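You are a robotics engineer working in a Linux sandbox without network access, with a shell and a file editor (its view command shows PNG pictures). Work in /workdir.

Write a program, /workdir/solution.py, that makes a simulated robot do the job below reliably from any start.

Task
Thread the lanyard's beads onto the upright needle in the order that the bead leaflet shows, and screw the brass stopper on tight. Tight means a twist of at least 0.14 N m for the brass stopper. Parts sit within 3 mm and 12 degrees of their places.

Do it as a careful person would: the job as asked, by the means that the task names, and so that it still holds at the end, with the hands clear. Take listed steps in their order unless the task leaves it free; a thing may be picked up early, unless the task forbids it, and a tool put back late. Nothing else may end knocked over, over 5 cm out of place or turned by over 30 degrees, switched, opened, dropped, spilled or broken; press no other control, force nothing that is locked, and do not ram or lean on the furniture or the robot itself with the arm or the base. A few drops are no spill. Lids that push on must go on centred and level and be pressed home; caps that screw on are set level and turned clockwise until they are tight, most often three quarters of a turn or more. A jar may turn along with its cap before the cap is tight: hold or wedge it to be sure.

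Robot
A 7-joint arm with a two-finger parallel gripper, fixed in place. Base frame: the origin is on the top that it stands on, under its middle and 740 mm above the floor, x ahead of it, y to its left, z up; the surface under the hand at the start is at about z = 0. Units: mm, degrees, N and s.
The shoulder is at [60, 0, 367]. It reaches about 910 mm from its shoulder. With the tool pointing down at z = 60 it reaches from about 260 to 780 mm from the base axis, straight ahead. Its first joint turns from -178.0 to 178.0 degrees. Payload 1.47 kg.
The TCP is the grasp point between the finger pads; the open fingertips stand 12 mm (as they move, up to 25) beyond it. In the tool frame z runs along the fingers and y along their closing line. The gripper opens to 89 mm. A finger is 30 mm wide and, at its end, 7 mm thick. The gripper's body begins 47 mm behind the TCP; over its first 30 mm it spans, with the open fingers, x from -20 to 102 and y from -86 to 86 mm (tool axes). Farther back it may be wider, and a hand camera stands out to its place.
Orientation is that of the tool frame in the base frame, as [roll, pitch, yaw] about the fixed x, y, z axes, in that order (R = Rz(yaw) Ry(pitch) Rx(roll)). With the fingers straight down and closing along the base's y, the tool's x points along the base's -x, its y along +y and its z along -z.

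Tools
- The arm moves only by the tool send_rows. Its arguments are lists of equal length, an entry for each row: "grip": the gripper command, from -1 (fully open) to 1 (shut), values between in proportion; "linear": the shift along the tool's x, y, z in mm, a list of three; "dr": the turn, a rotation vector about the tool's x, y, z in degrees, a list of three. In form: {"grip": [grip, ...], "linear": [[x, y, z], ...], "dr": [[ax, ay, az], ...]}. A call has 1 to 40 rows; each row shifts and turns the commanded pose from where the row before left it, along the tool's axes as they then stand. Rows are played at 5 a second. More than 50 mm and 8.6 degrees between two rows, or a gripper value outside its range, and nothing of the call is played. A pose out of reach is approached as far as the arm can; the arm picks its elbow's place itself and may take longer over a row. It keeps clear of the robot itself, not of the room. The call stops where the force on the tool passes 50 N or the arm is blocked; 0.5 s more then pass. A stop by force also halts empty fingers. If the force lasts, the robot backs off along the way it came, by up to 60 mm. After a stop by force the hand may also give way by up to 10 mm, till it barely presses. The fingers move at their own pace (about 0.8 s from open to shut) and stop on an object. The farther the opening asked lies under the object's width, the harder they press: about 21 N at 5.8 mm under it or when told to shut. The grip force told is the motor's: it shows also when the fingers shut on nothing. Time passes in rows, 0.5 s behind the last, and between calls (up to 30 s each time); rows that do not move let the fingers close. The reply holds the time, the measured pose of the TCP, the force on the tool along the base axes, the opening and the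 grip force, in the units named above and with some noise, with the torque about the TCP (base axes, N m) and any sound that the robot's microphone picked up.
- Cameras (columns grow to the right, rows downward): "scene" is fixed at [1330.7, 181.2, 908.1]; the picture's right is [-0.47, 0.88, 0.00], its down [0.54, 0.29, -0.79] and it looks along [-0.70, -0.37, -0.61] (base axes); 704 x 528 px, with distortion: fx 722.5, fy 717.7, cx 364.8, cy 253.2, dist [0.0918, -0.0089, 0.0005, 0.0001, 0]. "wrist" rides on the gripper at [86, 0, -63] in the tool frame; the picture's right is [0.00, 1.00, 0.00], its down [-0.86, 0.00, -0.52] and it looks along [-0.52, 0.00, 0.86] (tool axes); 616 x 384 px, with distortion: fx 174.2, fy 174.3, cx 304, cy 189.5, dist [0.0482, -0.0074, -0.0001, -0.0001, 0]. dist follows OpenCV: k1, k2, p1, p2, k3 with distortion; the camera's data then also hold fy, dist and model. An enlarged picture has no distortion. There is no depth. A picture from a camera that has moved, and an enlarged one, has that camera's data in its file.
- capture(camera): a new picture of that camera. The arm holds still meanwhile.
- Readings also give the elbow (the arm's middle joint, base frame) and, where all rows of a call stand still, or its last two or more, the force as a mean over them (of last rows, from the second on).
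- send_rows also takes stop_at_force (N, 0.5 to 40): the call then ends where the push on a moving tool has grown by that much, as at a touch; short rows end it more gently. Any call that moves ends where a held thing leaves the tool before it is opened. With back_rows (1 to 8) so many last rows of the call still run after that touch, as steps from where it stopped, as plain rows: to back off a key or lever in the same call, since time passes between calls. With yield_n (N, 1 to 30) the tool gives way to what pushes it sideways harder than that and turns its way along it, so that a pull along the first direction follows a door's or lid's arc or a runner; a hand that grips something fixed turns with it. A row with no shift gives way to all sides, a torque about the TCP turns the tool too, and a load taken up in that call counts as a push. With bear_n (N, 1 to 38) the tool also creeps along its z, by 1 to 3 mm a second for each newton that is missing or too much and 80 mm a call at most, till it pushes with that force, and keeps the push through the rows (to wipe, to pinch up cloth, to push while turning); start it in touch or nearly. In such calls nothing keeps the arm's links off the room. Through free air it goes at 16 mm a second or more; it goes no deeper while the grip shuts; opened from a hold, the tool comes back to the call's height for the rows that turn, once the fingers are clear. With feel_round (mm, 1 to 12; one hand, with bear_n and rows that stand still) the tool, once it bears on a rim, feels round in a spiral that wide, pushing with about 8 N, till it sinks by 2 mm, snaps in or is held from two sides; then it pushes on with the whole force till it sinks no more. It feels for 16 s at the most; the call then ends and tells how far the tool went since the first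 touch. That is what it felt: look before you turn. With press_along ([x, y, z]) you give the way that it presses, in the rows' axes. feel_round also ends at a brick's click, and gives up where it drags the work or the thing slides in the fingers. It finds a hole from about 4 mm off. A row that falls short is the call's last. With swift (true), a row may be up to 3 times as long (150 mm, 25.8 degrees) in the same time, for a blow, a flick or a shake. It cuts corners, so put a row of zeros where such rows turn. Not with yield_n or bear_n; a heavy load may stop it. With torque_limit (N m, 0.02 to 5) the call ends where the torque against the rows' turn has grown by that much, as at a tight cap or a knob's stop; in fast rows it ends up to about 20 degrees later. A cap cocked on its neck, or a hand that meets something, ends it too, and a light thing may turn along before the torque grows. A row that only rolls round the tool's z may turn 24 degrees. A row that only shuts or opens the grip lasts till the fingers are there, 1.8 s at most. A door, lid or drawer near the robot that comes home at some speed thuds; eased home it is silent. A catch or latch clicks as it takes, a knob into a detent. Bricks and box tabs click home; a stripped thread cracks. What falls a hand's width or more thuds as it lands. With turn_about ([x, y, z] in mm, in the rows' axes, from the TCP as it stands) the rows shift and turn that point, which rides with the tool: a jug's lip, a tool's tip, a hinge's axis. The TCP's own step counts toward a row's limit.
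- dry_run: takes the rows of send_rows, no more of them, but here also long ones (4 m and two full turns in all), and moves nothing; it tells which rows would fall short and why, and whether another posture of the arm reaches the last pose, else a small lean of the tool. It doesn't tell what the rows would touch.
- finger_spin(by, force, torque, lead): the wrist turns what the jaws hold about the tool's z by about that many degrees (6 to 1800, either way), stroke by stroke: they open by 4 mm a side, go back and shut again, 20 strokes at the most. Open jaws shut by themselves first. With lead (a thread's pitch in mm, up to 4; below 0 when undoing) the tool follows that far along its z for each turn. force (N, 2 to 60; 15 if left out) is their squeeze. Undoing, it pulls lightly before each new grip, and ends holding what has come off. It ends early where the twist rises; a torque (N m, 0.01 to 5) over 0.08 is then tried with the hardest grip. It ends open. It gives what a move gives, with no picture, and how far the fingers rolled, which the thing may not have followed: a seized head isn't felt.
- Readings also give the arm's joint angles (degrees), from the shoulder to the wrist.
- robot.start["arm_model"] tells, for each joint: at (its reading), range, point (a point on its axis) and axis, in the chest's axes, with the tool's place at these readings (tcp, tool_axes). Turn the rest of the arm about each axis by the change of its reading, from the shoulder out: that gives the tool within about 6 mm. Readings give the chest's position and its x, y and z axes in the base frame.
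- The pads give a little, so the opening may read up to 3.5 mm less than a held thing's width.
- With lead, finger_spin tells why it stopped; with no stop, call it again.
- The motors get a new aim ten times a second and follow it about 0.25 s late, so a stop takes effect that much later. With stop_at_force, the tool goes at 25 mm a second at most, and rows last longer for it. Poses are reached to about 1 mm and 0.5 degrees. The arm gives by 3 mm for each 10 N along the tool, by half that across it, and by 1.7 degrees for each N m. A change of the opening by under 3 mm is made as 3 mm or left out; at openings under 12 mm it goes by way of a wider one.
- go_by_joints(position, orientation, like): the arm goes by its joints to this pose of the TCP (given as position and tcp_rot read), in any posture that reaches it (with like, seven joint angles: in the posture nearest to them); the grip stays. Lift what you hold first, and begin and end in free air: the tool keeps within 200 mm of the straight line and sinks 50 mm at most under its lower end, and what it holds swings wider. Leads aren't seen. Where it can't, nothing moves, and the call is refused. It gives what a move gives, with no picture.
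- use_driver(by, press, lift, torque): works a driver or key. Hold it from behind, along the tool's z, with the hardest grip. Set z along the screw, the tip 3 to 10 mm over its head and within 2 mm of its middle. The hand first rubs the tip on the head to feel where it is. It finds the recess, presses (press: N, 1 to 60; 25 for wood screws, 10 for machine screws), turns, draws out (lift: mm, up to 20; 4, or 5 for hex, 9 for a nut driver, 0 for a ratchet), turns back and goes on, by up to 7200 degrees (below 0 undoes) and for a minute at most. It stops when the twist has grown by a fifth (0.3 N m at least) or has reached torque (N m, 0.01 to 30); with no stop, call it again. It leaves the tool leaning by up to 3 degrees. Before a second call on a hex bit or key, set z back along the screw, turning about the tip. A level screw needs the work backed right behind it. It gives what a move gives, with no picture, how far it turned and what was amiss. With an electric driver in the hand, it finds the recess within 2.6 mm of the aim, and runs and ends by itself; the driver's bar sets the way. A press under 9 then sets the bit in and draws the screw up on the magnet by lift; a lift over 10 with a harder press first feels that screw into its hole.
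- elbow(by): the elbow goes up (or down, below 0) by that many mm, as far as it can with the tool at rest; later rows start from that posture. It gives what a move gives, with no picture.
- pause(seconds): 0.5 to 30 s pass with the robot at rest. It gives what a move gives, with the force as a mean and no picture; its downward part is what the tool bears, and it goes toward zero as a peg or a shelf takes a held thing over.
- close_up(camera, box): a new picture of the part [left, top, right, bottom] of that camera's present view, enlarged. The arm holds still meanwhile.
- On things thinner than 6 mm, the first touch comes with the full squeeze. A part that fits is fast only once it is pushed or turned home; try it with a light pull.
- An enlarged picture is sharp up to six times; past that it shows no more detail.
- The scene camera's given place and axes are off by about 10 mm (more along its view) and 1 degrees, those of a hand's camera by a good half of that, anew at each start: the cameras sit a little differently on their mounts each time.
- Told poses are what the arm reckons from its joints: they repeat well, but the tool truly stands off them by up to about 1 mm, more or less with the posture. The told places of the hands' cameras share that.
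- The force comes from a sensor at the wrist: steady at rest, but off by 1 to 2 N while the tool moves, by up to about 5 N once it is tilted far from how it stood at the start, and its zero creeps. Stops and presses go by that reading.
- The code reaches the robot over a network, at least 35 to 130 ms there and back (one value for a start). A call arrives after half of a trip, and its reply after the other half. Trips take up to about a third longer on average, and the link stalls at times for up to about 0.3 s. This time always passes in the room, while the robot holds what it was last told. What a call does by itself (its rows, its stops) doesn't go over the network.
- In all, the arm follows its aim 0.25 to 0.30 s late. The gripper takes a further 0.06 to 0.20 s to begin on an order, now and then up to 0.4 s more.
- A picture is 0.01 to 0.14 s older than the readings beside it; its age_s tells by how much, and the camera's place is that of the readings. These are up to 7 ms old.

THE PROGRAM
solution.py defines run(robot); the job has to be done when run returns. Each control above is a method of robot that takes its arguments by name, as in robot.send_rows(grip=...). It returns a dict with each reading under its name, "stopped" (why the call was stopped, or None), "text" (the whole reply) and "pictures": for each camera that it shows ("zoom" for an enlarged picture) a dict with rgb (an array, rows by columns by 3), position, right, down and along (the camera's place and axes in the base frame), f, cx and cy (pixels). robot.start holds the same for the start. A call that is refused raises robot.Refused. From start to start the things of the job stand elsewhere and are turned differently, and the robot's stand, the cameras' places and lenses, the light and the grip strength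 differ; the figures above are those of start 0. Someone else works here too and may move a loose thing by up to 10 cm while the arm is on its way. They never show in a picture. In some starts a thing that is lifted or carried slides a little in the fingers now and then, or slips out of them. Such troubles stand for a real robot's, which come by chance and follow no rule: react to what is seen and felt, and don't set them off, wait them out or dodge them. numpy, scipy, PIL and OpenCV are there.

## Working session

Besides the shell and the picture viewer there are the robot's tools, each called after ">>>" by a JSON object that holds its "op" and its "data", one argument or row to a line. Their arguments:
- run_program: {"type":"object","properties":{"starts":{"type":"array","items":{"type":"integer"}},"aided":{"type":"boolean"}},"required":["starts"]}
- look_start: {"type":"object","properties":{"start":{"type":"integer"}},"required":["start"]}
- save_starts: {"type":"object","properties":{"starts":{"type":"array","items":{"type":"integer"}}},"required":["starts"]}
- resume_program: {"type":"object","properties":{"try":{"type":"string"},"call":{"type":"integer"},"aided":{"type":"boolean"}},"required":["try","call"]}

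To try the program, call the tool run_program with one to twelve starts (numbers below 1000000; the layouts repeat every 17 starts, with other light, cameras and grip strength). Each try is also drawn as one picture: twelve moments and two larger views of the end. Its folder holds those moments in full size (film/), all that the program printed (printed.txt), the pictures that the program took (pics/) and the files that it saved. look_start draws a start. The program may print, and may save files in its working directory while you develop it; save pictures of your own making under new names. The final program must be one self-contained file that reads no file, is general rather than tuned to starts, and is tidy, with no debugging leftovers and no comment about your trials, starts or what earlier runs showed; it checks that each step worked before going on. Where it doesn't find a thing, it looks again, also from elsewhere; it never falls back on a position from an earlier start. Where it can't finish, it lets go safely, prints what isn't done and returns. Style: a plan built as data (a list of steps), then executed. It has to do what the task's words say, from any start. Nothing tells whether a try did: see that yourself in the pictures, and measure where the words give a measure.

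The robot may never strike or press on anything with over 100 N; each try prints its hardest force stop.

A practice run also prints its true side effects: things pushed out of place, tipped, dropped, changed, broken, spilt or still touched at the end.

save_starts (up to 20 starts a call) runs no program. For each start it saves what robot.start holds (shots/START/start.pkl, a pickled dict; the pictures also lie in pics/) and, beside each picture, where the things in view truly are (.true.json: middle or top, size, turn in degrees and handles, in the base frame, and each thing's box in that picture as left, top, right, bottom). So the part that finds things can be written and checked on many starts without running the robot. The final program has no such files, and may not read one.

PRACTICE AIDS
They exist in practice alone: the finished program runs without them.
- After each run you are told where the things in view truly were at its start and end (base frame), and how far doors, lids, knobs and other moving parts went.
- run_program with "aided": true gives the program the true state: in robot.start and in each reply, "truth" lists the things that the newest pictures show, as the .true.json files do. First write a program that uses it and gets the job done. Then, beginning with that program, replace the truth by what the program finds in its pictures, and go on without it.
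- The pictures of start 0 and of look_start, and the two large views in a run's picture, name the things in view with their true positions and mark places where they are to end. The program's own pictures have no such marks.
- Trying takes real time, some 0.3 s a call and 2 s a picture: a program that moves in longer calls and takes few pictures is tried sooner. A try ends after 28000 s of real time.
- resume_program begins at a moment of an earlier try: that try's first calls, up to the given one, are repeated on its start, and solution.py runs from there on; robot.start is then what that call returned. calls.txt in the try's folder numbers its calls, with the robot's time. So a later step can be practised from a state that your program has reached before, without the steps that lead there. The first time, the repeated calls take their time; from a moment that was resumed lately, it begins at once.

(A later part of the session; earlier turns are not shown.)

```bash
            self.hold, arm.holding = None, False
        return lost and apart(arm.position, self.bench.needle) < 8

    def withdraw(self):
        """Leaves the hand empty, open and high above the table."""
        arm = self.arm
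        if self.hold:
            self.recover()
        arm.move(arm.pose.raised_to(max(arm.position[2], 300.0)))
        arm.set_opening(FULL_OPENING)


# ---------------------------------------------------------------- the plan

@dataclass(frozen=True)
class Step:
    text: str
    action: object
    arguments: tuple = ()


def preparation(job):
    return [Step("find the needle, the leaflet and the loose parts", job.survey),
            Step("measure the needle's tip", job.measure_needle),
            Step("read the leaflet and match the parts with it", job.take_stock)]


def assembly(job):
    return [*(Step(f"thread the {item}", job.mount, (item, job.slide_on)) for item in job.order),
            Step("screw the brass stopper tight", job.mount, (BRASS_STOPPER, job.screw_on))]


def execute(plan, errors):
    """Carries out the steps in their order. Returns whether all of them were done."""
    for index, step in enumerate(plan):
        print(step.text)
        try:
            step.action(*step.arguments)
        except errors as error:
            print(f"Stopped: {error}. Not done: " + "; ".join(left.text for left in plan[index:]))
            return False
    return True


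def run(robot):
    job, errors = Job(robot), (Failure, robot.Refused)
    done = execute(preparation(job), errors)
    if not done:
        print("No bead is threaded and the stopper is not on.")
    done = done and execute(assembly(job), errors)
    if execute([Step("take the hand clear", job.withdraw)], errors) and done:
        print("The beads are threaded and the stopper is tight.")
E
python3 - <<'E'
s=open('src/a_base.py').read()
s=s.replace("from itertools import product","from itertools import chain, product").replace("from dataclasses import dataclass, field, replace","from dataclasses import dataclass, replace")
s=s.replace("TRAVEL_HEIGHT = 220.0\nSURVEY_HEIGHT = 370.0\n","LOW_HEIGHT, TRAVEL_HEIGHT, SURVEY_HEIGHT = 85.0, 226.0, 370.0\n")
s=s.replace("[4.0, 4.0, 4.0, 0.6, 0.6, 0.6]","[4.0, 4.0, 8.0, 0.6, 0.6, 0.6]").replace("FINGER_TIP, FINGER_HALF_WIDTH = 25.7, 15.0","FINGER_TIP, FINGER_HALF_WIDTH = 25.7, 15.5")
s=s.replace('''    """The job cannot be carried on."""
''','''    """The job cannot be carried on."""


class Mishap(Failure):
    """A try went wrong, and another one may be made."""


class Dropped(Mishap):
    """The held part has left the fingers."""
''')
s=s.replace("        self.grip = -1.0\n","        self.grip = -1.0\n        self.holding = False\n")
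a=s.index('    def send('); b=s.index('    def way_to')
s=s[:a]+'''    def send(self, linear, dr, **options):
        for first in range(0, len(linear), 40):
            rows = slice(first, first + 40)
            self.reading = self.robot.send_rows(grip=[self.grip] * len(linear[rows]),
                                                linear=linear[rows], dr=dr[rows], **options)
            stopped = self.reading["stopped"]
            if self.holding and (self.opening < 10 or "left the tool" in (stopped or "")):
                raise Dropped("it slipped out of the fingers")
            if stopped and not options:
                raise Mishap(f"the arm was {stopped}")
            if stopped:
                return stopped
        return None

'''+s[b:]
a=s.index('    def travel('); b=s.index('    def nudge')
s=s[:a]+'''    def pass_through(self, corners, step, rest=0):
        """Goes from corner to corner, with a row's halt at each so that none is cut."""
        start, poses = self.pose, []
        for corner in corners:
            way = self.way_to(corner, start, step)
            if len(way) > 1 or np.linalg.norm(corner.position - start.position) > 2 or corner is corners[-1]:
                poses += poses[-1:] + way
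                start = corner
        self.play(poses, rest)

    def settle(self, goal):
        """Comes to rest at a pose and takes out most of what it is missed by."""
        self.move(goal, step=12.0, rest=1)
        for _ in range(3):
            miss = goal.position - self.position
            if np.hypot(*miss[:2]) < 0.3:
                break
            self.nudge(0.6 * miss, rest=1)

'''+s[b:]
s=s.replace('''    def unfold_to(''','''    def close(self):
        self.set_opening(0.0)

    def unfold_to(''')
open('src/a_base.py','w').write(s)

s=open('src/b_view.py').read()
s=s.replace("        self.offset = arm","        self.size = np.array([self.model.width, self.model.height])\n        self.offset = arm")
s=s.replace('''        size = np.array([self.model.width, self.model.height])
        box = np.ceil(size / zoom)
        corner = np.clip(np.round(middle - box / 2), 0, size - box)''','''        box = np.ceil(self.size / zoom)
        corner = np.clip(np.round(middle - box / 2), 0, self.size - box)''').replace("zoom = (np.array([view.width, view.height]) / np.ptp","zoom = (self.size / np.ptp")
a=s.index('    def whole(self)'); b=s.index('    def part(self')
s=s[:a]+s[b:]
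open('src/b_view.py','w').write(s)

s=open('src/d_shape.py').read()
s=s.replace('''    best = np.unravel_index(np.argmax(score), score.shape)
    return (middle + shifts[best], score.max(), score) if score.max() > 0.1 else None
''','''    return middle + shifts[np.unravel_index(np.argmax(score), score.shape)]
''').replace('''"""The pixel of the middle of the needle's rounded end, or None."""''','''"""The pixel, within so many mm of a guess, that looks most like the middle of the needle's rounded end."""''')
s+='''

def fit_in_hand(shape, outline, guess, frame, line):
    """The pose of a held part, which may have turned about the closing line."""
    def held_by(shape, frames):
        return [(line, guess @ line, 0.4), (UP, guess[2], 0.2)]

    frames = np.array([turn(line, angle) @ frame for angle in np.arange(-90, 90, 3)])
    fit, upright = (best_fit(shape, [outline], some, guess, held_by) for some in (frames, frames[30:31]))
    if fit.tilt < 10 or upright.score < fit.score + 0.04:
        return replace(upright, frame=np.eye(3))
    return fit


def crossing_point(seen):
    """The point nearest to the rays through the middles of some outlines."""
    rays = [outline.view.rays(outline.pixels[:, 0].mean(0))[0] for outline in seen]
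    off_ray = [np.eye(3) - np.outer(ray, ray) for ray in rays]
    return np.linalg.lstsq(sum(off_ray), sum(m @ outline.view.origin for m, outline in zip(off_ray, seen)), rcond=None)[0]
'''
open('src/d_shape.py','w').write(s)

s=open('src/e_leaflet.py').read()
s=s.replace('''

def colour_name(''','''

BRASS_STOPPER = Item("yellow", STOPPER)


def colour_name(''')
s+='''

def seen_on_needle(view, item, centre, wood):
    """Whether the picture has the item's colour where the item's near side would be."""
    toward = bearing(view.origin - centre)
    radius, rise = 0.45 * item.shape.width, 0.5 * item.shape.half_height
    points = np.array([centre + radius * heading(toward + angle) + z * UP
                       for angle in range(-40, 41, 10) for z in np.linspace(-0.4 * rise, rise, 5)])
    masks = colour_masks(view.rgb, wood_in(view.rgb, wood))
    return np.nan_to_num(view.sample(masks[item.family], points[None])).mean() > 0.5
'''
open('src/e_leaflet.py','w').write(s)
E
sh dev/build.sh
cat > dev/spy.py <<'E'
"""dev wrapper: logs calls, fits and truth"""
import sys, time, pickle, numpy as np, traceback
import sol
from scipy.spatial.transform import Rotation as Rot
np.set_printoptions(precision=2,suppress=True,linewidth=200)
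class Spy:
    def __init__(s,robot): s.r=robot; s.start=robot.start; s.Refused=robot.Refused; s.n=0; s.last=robot.start; s.truth=None
    def __getattr__(s,name):
        f=getattr(s.r,name)
        def call(**kw):
            s.n+=1; r=f(**kw); s.last=r
            if r.get('truth') is not None and name in('capture','close_up'): T=r['truth']; s.truth=T['things'] if isinstance(T,dict) else T
            if name not in('close_up','capture'):
                o={k:v for k,v in kw.items() if k not in('grip','linear','dr','position','orientation','like')}
                print('    #%d %.1f %s%s %s'%(s.n,r['time_s'],name[:6],len(kw.get('grip',[])),o or ''),r['position'],r['tcp_rot'],'F',r['ft_force'],'w',r['gripper_width'],np.round(r['joint angles']).astype(int).tolist(),(r['stopped'] or '')[:70],[l for l in r['text'].split('\n') if 'sound' in l or 'rolled' in l] or '')
            else: print('    #%d pic'%s.n)
            return r
        return call
SAVE=[]
def nearest(spy,p):
    T=[t for t in spy.truth or [] if t['name'].endswith('bead') or 'stopper' in t['name']]
    if not T: return None
    return min(T,key=lambda t:np.linalg.norm(np.array(t['centre'])-p))
def run(robot,main=None):
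    out=sys.stdout; sys.stdout=open('log.txt','w',buffering=1); spy=Spy(robot)
    def show(tag,f):
        if f is None: print('  >>',tag,None); return
        t=nearest(spy,f.centre)
        print('  >>',tag,f.shape.name,f.centre,'tilt %.0f brg %.0f mis %.2f sc %.2f'%(f.tilt,sol.bearing(f.axis),f.misfit,f.score),t and ('TRUE',t['name'][:5],f.centre-t['centre'],t['tilt'],t['yaw']))
    def wrapf(name,after):
        g=getattr(sol,name)
        def w(*a,**k):
            r=g(*a,**k); after(a,r); return r
        setattr(sol,name,w)
    def wrapm(name,after):
        g=getattr(sol.Job,name)
        def w(self,*a,**k):
            try: r=g(self,*a,**k)
            except sol.Failure as e: print('  !!',name,type(e).__name__,e); raise
            after(self,a,r); return r
        setattr(sol.Job,name,w)
    def keep(tag,**k): SAVE.append(dict(tag=tag,n=spy.n,truth=spy.truth,**k))
    wrapf('fit_in_hand',lambda a,r:(show('hand %s'%(r.centre-a[2]),r),keep('hand',shape=a[0].name,guess=a[2],frame=a[3],line=a[4],opening=spy.last['gripper_width'])))
    wrapf('fit_any_way',lambda a,r:(show('any%d'%len(a[1]),r)))
    wrapf('choose_grasp',lambda a,r:print('  >> grasp',r and (r.purpose,'spin %.0f lean %.0f off %.1f open %.0f'%(r.pose_at(a[1].fit).spin,r.lean,r.offset,r.opening))))
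    wrapf('seen_on_needle',lambda a,r:(print('  >> seen',r),keep('stack',item=str(a[1]),centre=a[2])))
    wrapf('calibrate',lambda a,r:print('  >> mount',a[0],r[-1]))
    wrapm('pick',lambda s,a,r:(show('pick',r),print('  >> held',s.hold.centre,'table',np.round(s.table_heights[-1],2))))
    wrapm('enter',lambda s,a,r:print('  >> entered %.1f'%r))
    wrapm('measure_needle',lambda s,a,r:print('  >> needle',s.bench.needle,s.needle_yaw,s.bench.block_yaw,s.bench.board))
    wrapm('examine',lambda s,a,r:(print('  >> examined',a[0].family,a[0].place,a[0].item,a[0] in s.bench.parts),keep('examine',place=a[0].place,family=a[0].family)))
    wrapm('take_stock',lambda s,a,r:(print('  >> stock',[(str(p.item),p.place[:2].round().tolist()) for p in s.bench.parts]),keep('stock',mount=s.camera.mount,wood=s.wood)))
    t0=time.time()
    try: (main or sol.run)(spy)
    except Exception: traceback.print_exc(file=sys.stdout)
    print('real %.0f s, cpu %.0f'%(time.time()-t0,time.process_time()))
    pickle.dump(SAVE,open('save.pkl','wb'))
E
cat > solution.py <<'E'
import sys; sys.path.insert(0,'/workdir/dev')
from spy import run
E
python3 -c "import sys; sys.path.insert(0,'dev'); import spy"
```

```text
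(no output)
```

>>> {"op": "run_program", "data": {
  "starts": [102],
  "aided": true
}}

```text
start 102: the program ran to its end; ended at 62 s after 46 calls; force stops 0; side effects: row bead is still touched; picture: runs/011_start102/film.png
truly, at the start (base frame, mm): disc bead middle [644.0, -385.0, 5.0], turned 147.0 degrees; round bead middle [423.0, -307.0, 9.0], turned -36.0 degrees; barrel bead middle [567.0, -204.0, 10.0], turned 36.0 degrees; hex bead middle [394.0, -427.0, 8.0], turned 11.0 degrees; round bead middle [469.0, -384.0, 9.0], turned 34.0 degrees; hex bead middle [550.0, -397.0, 8.0], turned -41.0 degrees; barrel bead middle [601.0, -275.0, 10.0], turned 102.0 degrees; round bead middle [300.0, -257.0, 9.0], turned 50.0 degrees; disc bead middle [390.0, -379.0, 5.0], turned 57.0 degrees; brass stopper middle [631.0, -139.0, 8.0], turned -57.0 degrees; blue strand middle [155.0, -325.0, 4.0]; blue cord plug middle [150.0, -451.0, 7.0], turned 180.0 degrees; blue cord plug middle [150.0, -199.0, 7.0], turned -180.0 degrees; orange strand middle [98.0, -325.0, 4.0]
truly, at the end (base frame, mm): disc bead middle [644.0, -385.0, 5.0], turned 147.0 degrees; round bead middle [423.0, -307.0, 9.0], turned -36.0 degrees; barrel bead middle [567.0, -204.0, 10.0], turned 36.0 degrees; hex bead middle [394.0, -427.0, 8.0], turned 11.0 degrees; round bead middle [469.0, -384.0, 9.0], turned 34.0 degrees; hex bead middle [550.0, -397.0, 8.0], turned -41.0 degrees; barrel bead middle [601.0, -275.0, 10.0], turned 102.0 degrees; round bead middle [300.0, -257.0, 9.0], turned 50.0 degrees; disc bead middle [515.0, -325.0, 204.0], turned 69.0 degrees; brass stopper middle [631.0, -139.0, 8.0], turned -57.0 degrees; bead leaflet middle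 [513.0, -591.0, 133.0], turned -180.0 degrees; blue strand middle [155.0, -325.0, 4.0]; blue cord plug middle [150.0, -199.0, 7.0], turned -180.0 degrees; blue cord plug middle [150.0, -451.0, 7.0], turned 180.0 degrees
```

```bash
cd /workdir; tail -60 runs/011_start102/log.txt; ls runs/011_start102; wc -l src/*.py
```

```text
    #21 pic
  >> mount [ 1.14  2.08  8.03 -0.69 -0.5  -0.2 ] [ 514.92 -326.22  172.13]
  >> mount [ 1.15  2.06  8.01 -0.69 -0.5  -0.2 ] [ 514.9  -326.19  172.13]
  >> needle [ 514.97 -326.28    0.  ] -35.60052360329472 179.8020782470703 Board(foot=array([ 513.42, -495.19,    0.  ]), back=np.float64(270.0))
read the leaflet and match the parts with it
    #22 39.1 send_r12  [473.1, -436.0, 370.2] [-179.9, -29.7, -91.8] F [0.2, 0.2, -0.3] w 88.8 [-30, 11, -11, 104, -28, 49, 67]  
    #23 pic
    #24 pic
    #25 pic
    #26 42.0 send_r7  [469.6, -464.2, 299.8] [180.0, -0.3, -93.5] F [-0.1, 0.1, -0.4] w 88.8 [-44, 31, -6, 80, 3, 70, 43]  
    #27 pic
    #28 pic
    #29 pic
    #30 pic
    #31 pic
    #32 45.0 send_r7  [522.3, -355.4, 300.5] [179.8, 0.2, -82.5] F [-0.3, 0.0, -0.2] w 88.8 [-35, 23, -3, 91, 1, 66, 44]  
    #33 pic
    #34 pic
    #35 47.4 send_r6  [461.1, -257.4, 299.8] [-179.9, 0.1, -78.1] F [-0.2, 0.1, -0.2] w 88.8 [-32, 3, -1, 118, 0, 59, 45]  
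    #36 pic
    #37 pic
  >> stock [('red round bead', [469.0, -384.0]), ('orange round bead', [423.0, -307.0]), ('blue barrel bead', [567.0, -204.0]), ('green hex bead', [551.0, -398.0]), ('yellow hex bead', [393.0, -428.0]), ('orange barrel bead', [601.0, -276.0]), ('brass stopper', [632.0, -139.0]), ('blue round bead', [301.0, -258.0]), ('black disc bead', [390.0, -380.0]), ('black disc bead', [645.0, -386.0])]
thread the black disc bead
  >> grasp ('thread', 'spin 0 lean 0 off 0.0 open 40')
    #38 50.3 send_r10  [390.5, -380.9, 72.1] [179.6, 0.0, -48.8] F [-0.3, 0.1, -0.1] w 39.6 [-49, 32, 0, 120, -1, 28, 0]  
    #39 pic
    #40 51.2 send_r1  [388.5, -379.5, 61.5] [-179.7, 0.0, -48.7] F [-0.4, 0.1, 0.0] w 39.6 [-50, 34, 0, 120, 0, 26, -1]  
    #41 53.2 send_r7 {'stop_at_force': 4.0} [389.4, -380.1, 28.7] [180.0, -0.3, -49.2] F [-0.2, 0.1, -0.1] w 39.6 [-49, 39, 0, 119, 0, 22, 0]  
    #42 54.9 send_r6 {'stop_at_force': 3.0} [389.0, -379.8, 24.7] [-180.0, 0.2, -49.3] F [-0.3, 0.3, 0.4] w 40.0 [-49, 39, 0, 118, 0, 22, 0] stopped in row 5: the force on the tool changed by as much as was aske 
    #43 55.8 send_r2  [389.2, -379.8, 26.9] [-180.0, 0.2, -49.3] F [-0.4, 0.3, -0.3] w 39.6 [-49, 39, 0, 119, 0, 22, 0]  
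    #44 57.4 send_r3  [389.1, -379.7, 26.8] [-180.0, 0.2, -48.8] F [-0.4, 0.1, -0.1] w 23.6 [-49, 39, 0, 119, 0, 22, 0]  
  >> pick disc [ 388.91 -379.78    5.01] tilt 0 brg 0 mis 0.14 sc 0.02 ('TRUE', 'disc ', array([-1.09, -0.78,  0.01]), 0, 57.0)
  >> held [ 0.01  0.   21.79] table -0.02
    #45 61.6 send_r18  [514.3, -325.8, 225.7] [180.0, -0.4, -35.8] F [-0.4, 0.2, -0.2] w 23.6 [-39, 23, 4, 104, -2, 52, 2]  
    #46 pic
  >> hand [-0.51  0.49 -0.  ] disc [ 513.92 -325.4   203.91] tilt 0 brg 0 mis 0.04 sc -0.06 ('TRUE', 'disc ', array([-1.08, -0.4 , -0.09]), 0, 69.0)
Traceback (most recent call last):
  File "/workdir/dev/spy.py", line 54, in run
    try: (main or sol.run)(spy)
         ~~~~~~~~~~~~~~~~~^^^^^
  File "/workdir/dev/sol.py", line 1674, in run
    done = done and execute(assembly(job), errors)
                    ~~~~~~~^^^^^^^^^^^^^^^^^^^^^^^
  File "/workdir/dev/sol.py", line 1662, in execute
    step.action(*step.arguments)
    ~~~~~~~~~~~^^^^^^^^^^^^^^^^^
  File "/workdir/dev/sol.py", line 1601, in mount
    put_on(item, self.bring_over_needle())
                 ~~~~~~~~~~~~~~~~~~~~~~^^
  File "/workdir/dev/sol.py", line 1525, in bring_over_needle
    fit = outline and fit_in_hand(hold.shape, outline, expected, arm.rotation @ hold.frame, arm.rotation[:, 1])
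                      ~~~~~~~~~~~^^^^^^^^^^^^^^^^^^^^^^^^^^^^^^^^^^^^^^^^^^^^^^^^^^^^^^^^^^^^^^^^^^^^^^^^^^^^^^
  File "/workdir/dev/spy.py", line 33, in w
    r=g(*a,**k); after(a,r); return r
                 ~~~~~^^^^^
  File "/workdir/dev/spy.py", line 43, in <lambda>
    wrapf('fit_in_hand',lambda a,r:(show('hand %s'%(r.centre-a[2]),r),keep('hand',shape=a[0].name,guess=a[2],frame=a[3],line=a[4],opening=spy.last['gripper_width'])))
                                                                                                                                          ~~~~~~~~^^^^^^^^^^^^^^^^^
KeyError: 'gripper_width'
real 29 s, cpu 7
calls.txt
film
film.png
log.txt
pics
printed.txt
save.pkl
solution.py
  250 src/a_base.py
  173 src/b_view.py
  127 src/c_find.py
  284 src/d_shape.py
  115 src/e_leaflet.py
  220 src/f_plan.py
  507 src/g_job.py
 1676 total
```

```bash
cd /workdir; cat src/a_base.py src/b_view.py
```

```text
"""Thread the lanyard's beads on the needle as the leaflet shows, then screw the stopper tight.

Lengths are mm, angles degrees and forces N, in the base frame unless a name says otherwise.
"""
from copy import copy
from dataclasses import dataclass, replace
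from functools import cached_property
from itertools import chain, product

import cv2
import numpy as np
from scipy.ndimage import gaussian_filter1d, maximum_filter1d
from scipy.optimize import least_squares, linear_sum_assignment
from scipy.spatial.transform import Rotation

UP = np.array([0.0, 0.0, 1.0])

# The arm and its hand.
SHOULDER = np.array([60.0, 0.0, 367.0])
UPPER_ARM, FOREARM = 297.7, 351.2
WRIST_BACK, WRIST_ASIDE = 247.0, 76.0
LINK_RADIUS = 50.0
FULL_OPENING = 88.8
FINGER_TIP, FINGER_HALF_WIDTH = 25.7, 15.5
MAX_SPIN = 160.0
SHARPEST_ZOOM = 6.0
CLEAR_OF_HAND = 0.72
MOUNT_DOUBT = np.array([4.0, 4.0, 8.0, 0.6, 0.6, 0.6])

# The needle, its block and the leaflet.
NEEDLE_TOP, NEEDLE_RADIUS = 174.3, 2.0
BLOCK_HALF, BLOCK_TOP = np.array([35.0, 30.0]), 20.0
TABS_HALF, TABS_TOP = np.array([58.0, 13.0]), 7.0
BOARD_WIDTH, BOARD_HEIGHT, BOARD_LEAN, BOARD_DEPTH = 420.0, 297.0, 27.0, 193.0

LOW_HEIGHT, TRAVEL_HEIGHT, SURVEY_HEIGHT = 85.0, 226.0, 370.0


class Failure(Exception):
    """The job cannot be carried on."""


class Mishap(Failure):
    """A try went wrong, and another one may be made."""


class Dropped(Mishap):
    """The held part has left the fingers."""


# ---------------------------------------------------------------- geometry

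def unit(vectors):
    vectors = np.asarray(vectors, float)
    return vectors / np.linalg.norm(vectors, axis=-1, keepdims=True)


def heading(angle):
    return np.array([np.cos(np.radians(angle)), np.sin(np.radians(angle)), 0.0])


def bearing(vector):
    return np.degrees(np.arctan2(vector[1], vector[0]))


def wrap(angle, period=360.0):
    return (angle + period / 2) % period - period / 2


def turn(axis, angle):
    return Rotation.from_rotvec(np.asarray(axis, float) * angle, degrees=True).as_matrix()


def at_height(point, z):
    return np.array([point[0], point[1], z], float)


def apart(a, b):
    """Distance along the table."""
    return float(np.hypot(a[0] - b[0], a[1] - b[1]))


@dataclass(frozen=True)
class Pose:
    """A TCP pose with the closing line level.

    yaw is the bearing of the hand's camera side; lean swings the fingertips toward that side.
    """
    position: np.ndarray
    yaw: float
    lean: float = 0.0

    @property
    def rotation(self):
        return turn(UP, self.yaw) @ np.diag([1.0, -1.0, -1.0]) @ turn((0, 1, 0), self.lean)

    @property
    def spin(self):
        """The yaw counted from the arm's own direction, which is about the last joint's angle."""
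        return wrap(self.yaw - bearing(self.position - SHOULDER))

    def shifted(self, shift):
        return replace(self, position=self.position + shift)

    def raised_to(self, z):
        return replace(self, position=at_height(self.position, z))

    def wrist_points(self):
        """The middles of the hand's link, the wrist and the elbow, or None when out of reach."""
        along = self.rotation[:, 2]
        hand = self.position - WRIST_BACK * along
        outward = unit(at_height(hand - SHOULDER, 0.0))
        aside = unit(np.cross(np.cross(UP, outward), along))
        wrist = hand + WRIST_ASIDE * aside
        span = np.linalg.norm(wrist - SHOULDER)
        if not 165 < span < UPPER_ARM + FOREARM - 8 or abs(self.spin) > MAX_SPIN:
            return None
        line = (wrist - SHOULDER) / span
        foot = (span ** 2 + UPPER_ARM ** 2 - FOREARM ** 2) / (2 * span)
        elbow = SHOULDER + foot * line + np.sqrt(UPPER_ARM ** 2 - foot ** 2) * unit(UP - line * line[2])
        forearm = unit(wrist - elbow)
        folded = forearm @ aside > 0 and forearm @ along < 0.1
        return None if folded else np.array([hand, wrist, elbow])

    def elbow_up_joints(self):
        """Joint angles of the plain posture with the arm in one upright plane."""
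        _, wrist, elbow = self.wrist_points()
        upper = np.degrees(np.arccos(unit(elbow - SHOULDER)[2]))
        upper *= np.sign((elbow - SHOULDER)[:2] @ (wrist - SHOULDER)[:2])
        fore = np.degrees(np.arccos(unit(wrist - elbow)[2]))
        second, fourth = upper - 10.2, fore - upper + 22.9
        return [bearing(self.position - SHOULDER), second, 0.0, fourth, 0.0,
                180.0 - self.lean - second - fourth, -self.spin]


def radial_pose(position, spin=0.0, lean=0.0):
    return Pose(np.asarray(position, float), bearing(position - SHOULDER) + spin, lean)


def within_reach(point, z, nearest=300.0, farthest=635.0):
    """The nearest place at that height over which the hand can stand upright."""
    outward = at_height(point - SHOULDER, 0.0)
    return at_height(SHOULDER + unit(outward) * np.clip(np.linalg.norm(outward), nearest, farthest), z)


# ---------------------------------------------------------------- the arm

class Arm:
    """Moves the robot between poses and keeps its newest reading."""

    def __init__(self, robot):
        self.robot = robot
        self.reading = robot.start
        self.grip = -1.0
        self.holding = False

    @property
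    def position(self):
        return np.array(self.reading["position"], float)

    @property
    def rotation(self):
        return Rotation.from_euler("xyz", self.reading["tcp_rot"], degrees=True).as_matrix()

    @property
    def pose(self):
        side, line, along = self.rotation.T
        return Pose(self.position, bearing(line) + 90.0, np.degrees(np.arctan2(side[2], -along[2])))

    @property
    def opening(self):
        return self.reading["gripper_width"]

    def play(self, poses, rest=0, **options):
        """Passes through the poses, one a row. Returns why the arm stopped, or None."""
        position, rotation = self.position, self.rotation
        linear, dr = [], []
        for pose in poses:
            linear.append((rotation.T @ (pose.position - position)).tolist())
            dr.append(Rotation.from_matrix(rotation.T @ pose.rotation).as_rotvec(degrees=True).tolist())
            position, rotation = pose.position, pose.rotation
        still = [[0.0, 0.0, 0.0]] * rest
        return self.send(linear + still, dr + still, **options)

    def send(self, linear, dr, **options):
        for first in range(0, len(linear), 40):
            rows = slice(first, first + 40)
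            self.reading = self.robot.send_rows(grip=[self.grip] * len(linear[rows]),
                                                linear=linear[rows], dr=dr[rows], **options)
            stopped = self.reading["stopped"]
            if self.holding and (self.opening < 10 or "left the tool" in (stopped or "")):
                raise Dropped("it slipped out of the fingers")
            if stopped and not options:
                raise Mishap(f"the arm was {stopped}")
            if stopped:
                return stopped
        return None

    def way_to(self, goal, start=None, step=40.0):
        """Poses on the straight line to the goal, turning the way that the last joint allows."""
        start = start or self.pose
        swing = wrap(bearing(goal.position - SHOULDER) - bearing(start.position - SHOULDER))
        yaw, lean = swing + goal.spin - start.spin, goal.lean - start.lean
        shift = goal.position - start.position
        count = int(max(1, np.ceil(np.linalg.norm(shift) / step), np.ceil(np.hypot(yaw, lean) / 7.5)))
        return [Pose(start.position + shift * t, start.yaw + yaw * t, start.lean + lean * t)
                for t in np.arange(1, count + 1) / count]

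    def move(self, goal, step=40.0, rest=0, **options):
        return self.play(self.way_to(goal, step=step), rest, **options)

    def pass_through(self, corners, step, rest=0):
        """Goes from corner to corner, with a row's halt at each so that none is cut."""
        start, poses = self.pose, []
        for corner in corners:
            way = self.way_to(corner, start, step)
            if len(way) > 1 or np.linalg.norm(corner.position - start.position) > 2 or corner is corners[-1]:
                poses += poses[-1:] + way
                start = corner
        self.play(poses, rest)

    def settle(self, goal):
        """Comes to rest at a pose and takes out most of what it is missed by."""
        self.move(goal, step=12.0, rest=1)
        for _ in range(3):
            miss = goal.position - self.position
            if np.hypot(*miss[:2]) < 0.3:
                break
            self.nudge(0.6 * miss, rest=1)

    def nudge(self, shift, step=40.0, rest=0, **options):
        """Shifts the commanded pose without turning it."""
        count = int(max(1, np.ceil(np.linalg.norm(shift) / step)))
        row, zero = (self.rotation.T @ shift / count).tolist(), [0.0, 0.0, 0.0]
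        return self.send([row] * count + [zero] * rest, [zero] * (count + rest), **options)

    def set_opening(self, width, wait=True):
        self.grip = float(np.clip(1 - 2 * width / FULL_OPENING, -1, 1))
        if wait:
            self.nudge(np.zeros(3), rest=2)

    def close(self):
        self.set_opening(0.0)

    def unfold_to(self, goal):
        """Goes by the joints into the plain elbow-up posture."""
        orientation = Rotation.from_matrix(goal.rotation).as_euler("xyz", degrees=True)
        self.reading = self.robot.go_by_joints(position=goal.position.tolist(), orientation=orientation.tolist(),
                                               like=[float(angle) for angle in goal.elbow_up_joints()])


# ---------------------------------------------------------------- pictures

class View:
    """A picture with its camera. mount is the error of the told camera pose: a shift and a turn."""

    def __init__(self, picture, mount=None):
        self.rgb = np.asarray(picture["rgb"], np.float32)
        self.height, self.width = self.rgb.shape[:2]
        self.focal = float(picture["f"])
        self.matrix = np.array([[self.focal, 0, picture["cx"]],
                                [0, picture.get("fy", self.focal), picture["cy"]], [0, 0, 1.0]])
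        self.distortion = np.array(picture.get("dist", np.zeros(5)), float)
        self.told_origin = np.array(picture["position"], float)
        self.told_axes = np.array([picture["right"], picture["down"], picture["along"]], float).T
        self.mount = np.zeros(6) if mount is None else mount

    @property
    def origin(self):
        return self.told_origin + self.told_axes @ self.mount[:3]

    @property
    def axes(self):
        return self.told_axes @ turn(self.mount[3:], 1.0)

    def own_rays(self, pixels):
        flat = cv2.undistortPoints(np.array(pixels, float).reshape(-1, 1, 2), self.matrix, self.distortion)
        return unit(np.column_stack([flat[:, 0], np.ones(len(flat))]))

    def rays(self, pixels):
        return self.own_rays(pixels) @ self.axes.T

    def on_plane(self, pixels, z):
        rays = self.rays(pixels)
        return self.origin + rays * ((z - self.origin[2]) / np.minimum(rays[:, 2:], -1e-3))

    def own_pixels(self, points):
        flat = points[..., :2] / np.maximum(points[..., 2:], 1e-3)
        square = np.minimum((flat ** 2).sum(-1, keepdims=True), 5.0)
        flat = flat * (1 + self.distortion[0] * square + self.distortion[1] * square ** 2)
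        return flat * np.diag(self.matrix)[:2] + self.matrix[:2, 2]

    def pixels(self, points):
        return self.own_pixels((np.asarray(points, float) - self.origin) @ self.axes)

    def scale(self, point):
        """Pixels for each mm at that point."""
        return self.focal / max((point - self.origin) @ self.axes[:, 2], 1.0)

    def shows(self, points, margin=0.0):
        pixels = self.pixels(points)
        return ((pixels >= margin) & (pixels <= np.array([self.width, self.height]) - 1 - margin)).all(-1)

    def sample(self, image, points):
        """The image at a grid of places in the room; nan where they are out of the picture."""
        pixels = self.pixels(points).clip(-9, 9999).astype(np.float32)
        return cv2.remap(image.astype(np.float32), pixels, None, cv2.INTER_LINEAR,
                         borderMode=cv2.BORDER_CONSTANT, borderValue=(np.nan,) * 4)


class HandCamera:
    """Takes pictures with the wrist camera and foretells what it would see from other poses."""

    def __init__(self, arm):
        self.arm = arm
        self.mount = np.zeros(6)
        self.model = View(arm.reading["pictures"]["wrist"], self.mount)
        self.size = np.array([self.model.width, self.model.height])
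        self.offset = arm.rotation.T @ (self.model.told_origin - arm.position)
        self.tilt = arm.rotation.T @ self.model.told_axes

    def placed(self, pose):
        view = copy(self.model)
        view.told_origin, view.told_axes = pose.position + pose.rotation @ self.offset, pose.rotation @ self.tilt
        return view

    def sees(self, pose, points, margin=12.0):
        """Which points would be in the picture and clear of the hand."""
        view = self.placed(pose)
        rays = (np.asarray(points, float) - view.origin) @ pose.rotation
        return view.shows(points, margin) & (rays[..., 2] > 0) & (-rays[..., 0] < CLEAR_OF_HAND * rays[..., 2])

    def part(self, middle, zoom):
        """A picture enlarged about a pixel of the whole view."""
        box = np.ceil(self.size / zoom)
        corner = np.clip(np.round(middle - box / 2), 0, self.size - box)
        reply = self.arm.robot.close_up(camera="wrist", box=[int(edge) for edge in (*corner, *(corner + box))])
        return View(reply["pictures"]["zoom"], self.mount)

    def around(self, points, margin):
        """The largest picture that shows the points with so many mm around them."""
        view, points = self.placed(self.arm.pose), np.atleast_2d(points)
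        pixels = view.pixels(points[:, None] + margin * np.vstack([view.axes.T[:2], -view.axes.T[:2]])).reshape(-1, 2)
        zoom = (self.size / np.ptp(pixels, axis=0)).min()
        return self.part((pixels.min(0) + pixels.max(0)) / 2, np.clip(zoom, 1.0, SHARPEST_ZOOM))


def table_colour(views):
    """The median of the pixels in the pictures' middles that look like light wood."""
    pixels = np.concatenate([view.rgb[view.height // 5:-view.height // 3:2, view.width // 4:-view.width // 4:2]
                             .reshape(-1, 3) for view in views])
    red, green, blue = pixels.T
    wooden = (green > 70) & (red > 1.05 * green) & (red < 1.4 * green) & (blue > 0.55 * green) & (blue < 0.83 * green)
    return np.median(pixels[wooden] if wooden.any() else pixels, axis=0)


def wood_in(rgb, wood):
    """The table's colour at the brightness that it has in this picture."""
    shares = rgb[::4, ::4].reshape(-1, 3) / wood
    shades = shares.mean(1)[(np.ptp(shares, axis=1) < 0.16 * shares.mean(1)) & (shares.mean(1) > 0.3)]
    return wood * np.median(shades) if len(shades) > 100 else wood


def tones(rgb, wood, blur=0.7):
    """Log redness, log blueness and log brightness of each pixel; all are zero for the table."""
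    logs = np.log((cv2.GaussianBlur(rgb, (0, 0), blur) + 10) / (wood + 10))
    return logs[..., 0] - logs[..., 1], logs[..., 2] - logs[..., 1], logs.mean(-1)


def colour_masks(rgb, wood):
    """Which pixels have each family of colours."""
    red, blue, light = tones(rgb, wood)
    bare = (abs(red) < 0.14) & (blue > -0.3) & (blue < 0.08) & (light > -0.85)
    return {
        "table": bare,
        "paper": (abs(red + 0.04) < 0.1) & (blue > 0.1) & (blue < 0.36) & (light > -0.3),
        "block": (red > 0.1) & (red < 0.62) & (abs(blue) < 0.25) & (light < -0.35),
        "reddish": (red > 0.36) & (red + 0.3 * blue > 0.2) & (red + 0.55 * light > 0.12),
        "yellowish": (blue < -0.42) & (red > -0.12) & (red + 0.3 * blue <= 0.2),
        "green": (red < -0.17) & (blue < 0.08),
        "blue": (blue > 0.4) & (red < 0.02),
        "black": (abs(red + 0.03) < 0.17) & (abs(blue - 0.05) < 0.35) & ((light < -0.95) | ((blue > 0.08) & (light < -0.3))),
    }


def disc_kernel(radius):
    size = 2 * max(int(round(radius)), 1) + 1
    return cv2.getStructuringElement(cv2.MORPH_ELLIPSE, (size, size))


def outlines(mask, smallest):
    contours, _ = cv2.findContours(mask.astype(np.uint8), cv2.RETR_EXTERNAL, cv2.CHAIN_APPROX_NONE)
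    return [contour[:, 0] for contour in contours if cv2.contourArea(contour) >= smallest]


def share_around(mask, outline, near, far):
    """The share of the mask in a band from near to far pixels outside an outline."""
    low = np.maximum(outline.min(0) - int(far) - 1, 0).astype(int)
    high = (outline.max(0) + int(far) + 2).astype(int)
    window = mask[low[1]:high[1], low[0]:high[0]]
    outside = np.ones(window.shape, np.uint8)
    cv2.fillConvexPoly(outside, cv2.convexHull((outline - low).astype(np.int32)), 0)
    distance = cv2.distanceTransform(outside, cv2.DIST_L2, 3)
    band = (distance > near) & (distance <= far)
    return float(window[band].mean()) if band.any() else 0.0


def find_block(view, wood):
    """The middle of the top and the bearing of the long side of the needle's block, or None."""
    masks = colour_masks(view.rgb, wood)
    best, least = None, 1.0
    for outline in outlines(cv2.morphologyEx(masks["block"].astype(np.uint8), cv2.MORPH_OPEN, disc_kernel(2)), 120):
        flat = view.on_plane(outline, BLOCK_TOP)[:, :2].astype(np.float32)
        middle, sides, angle = cv2.minAreaRect(flat)
        middle = at_height(middle, BLOCK_TOP)
        scale = view.scale(middle)
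        misfit = np.abs(np.sort(sides)[::-1] - 2 * BLOCK_HALF).max() / 30
        if misfit < 1:
            misfit += 1.5 * (1 - share_around(masks["table"], outline, 3 * scale, 30 * scale))
        if misfit < least:
            best, least = (middle, angle + 90.0 * (sides[1] > sides[0])), misfit
    return best
```

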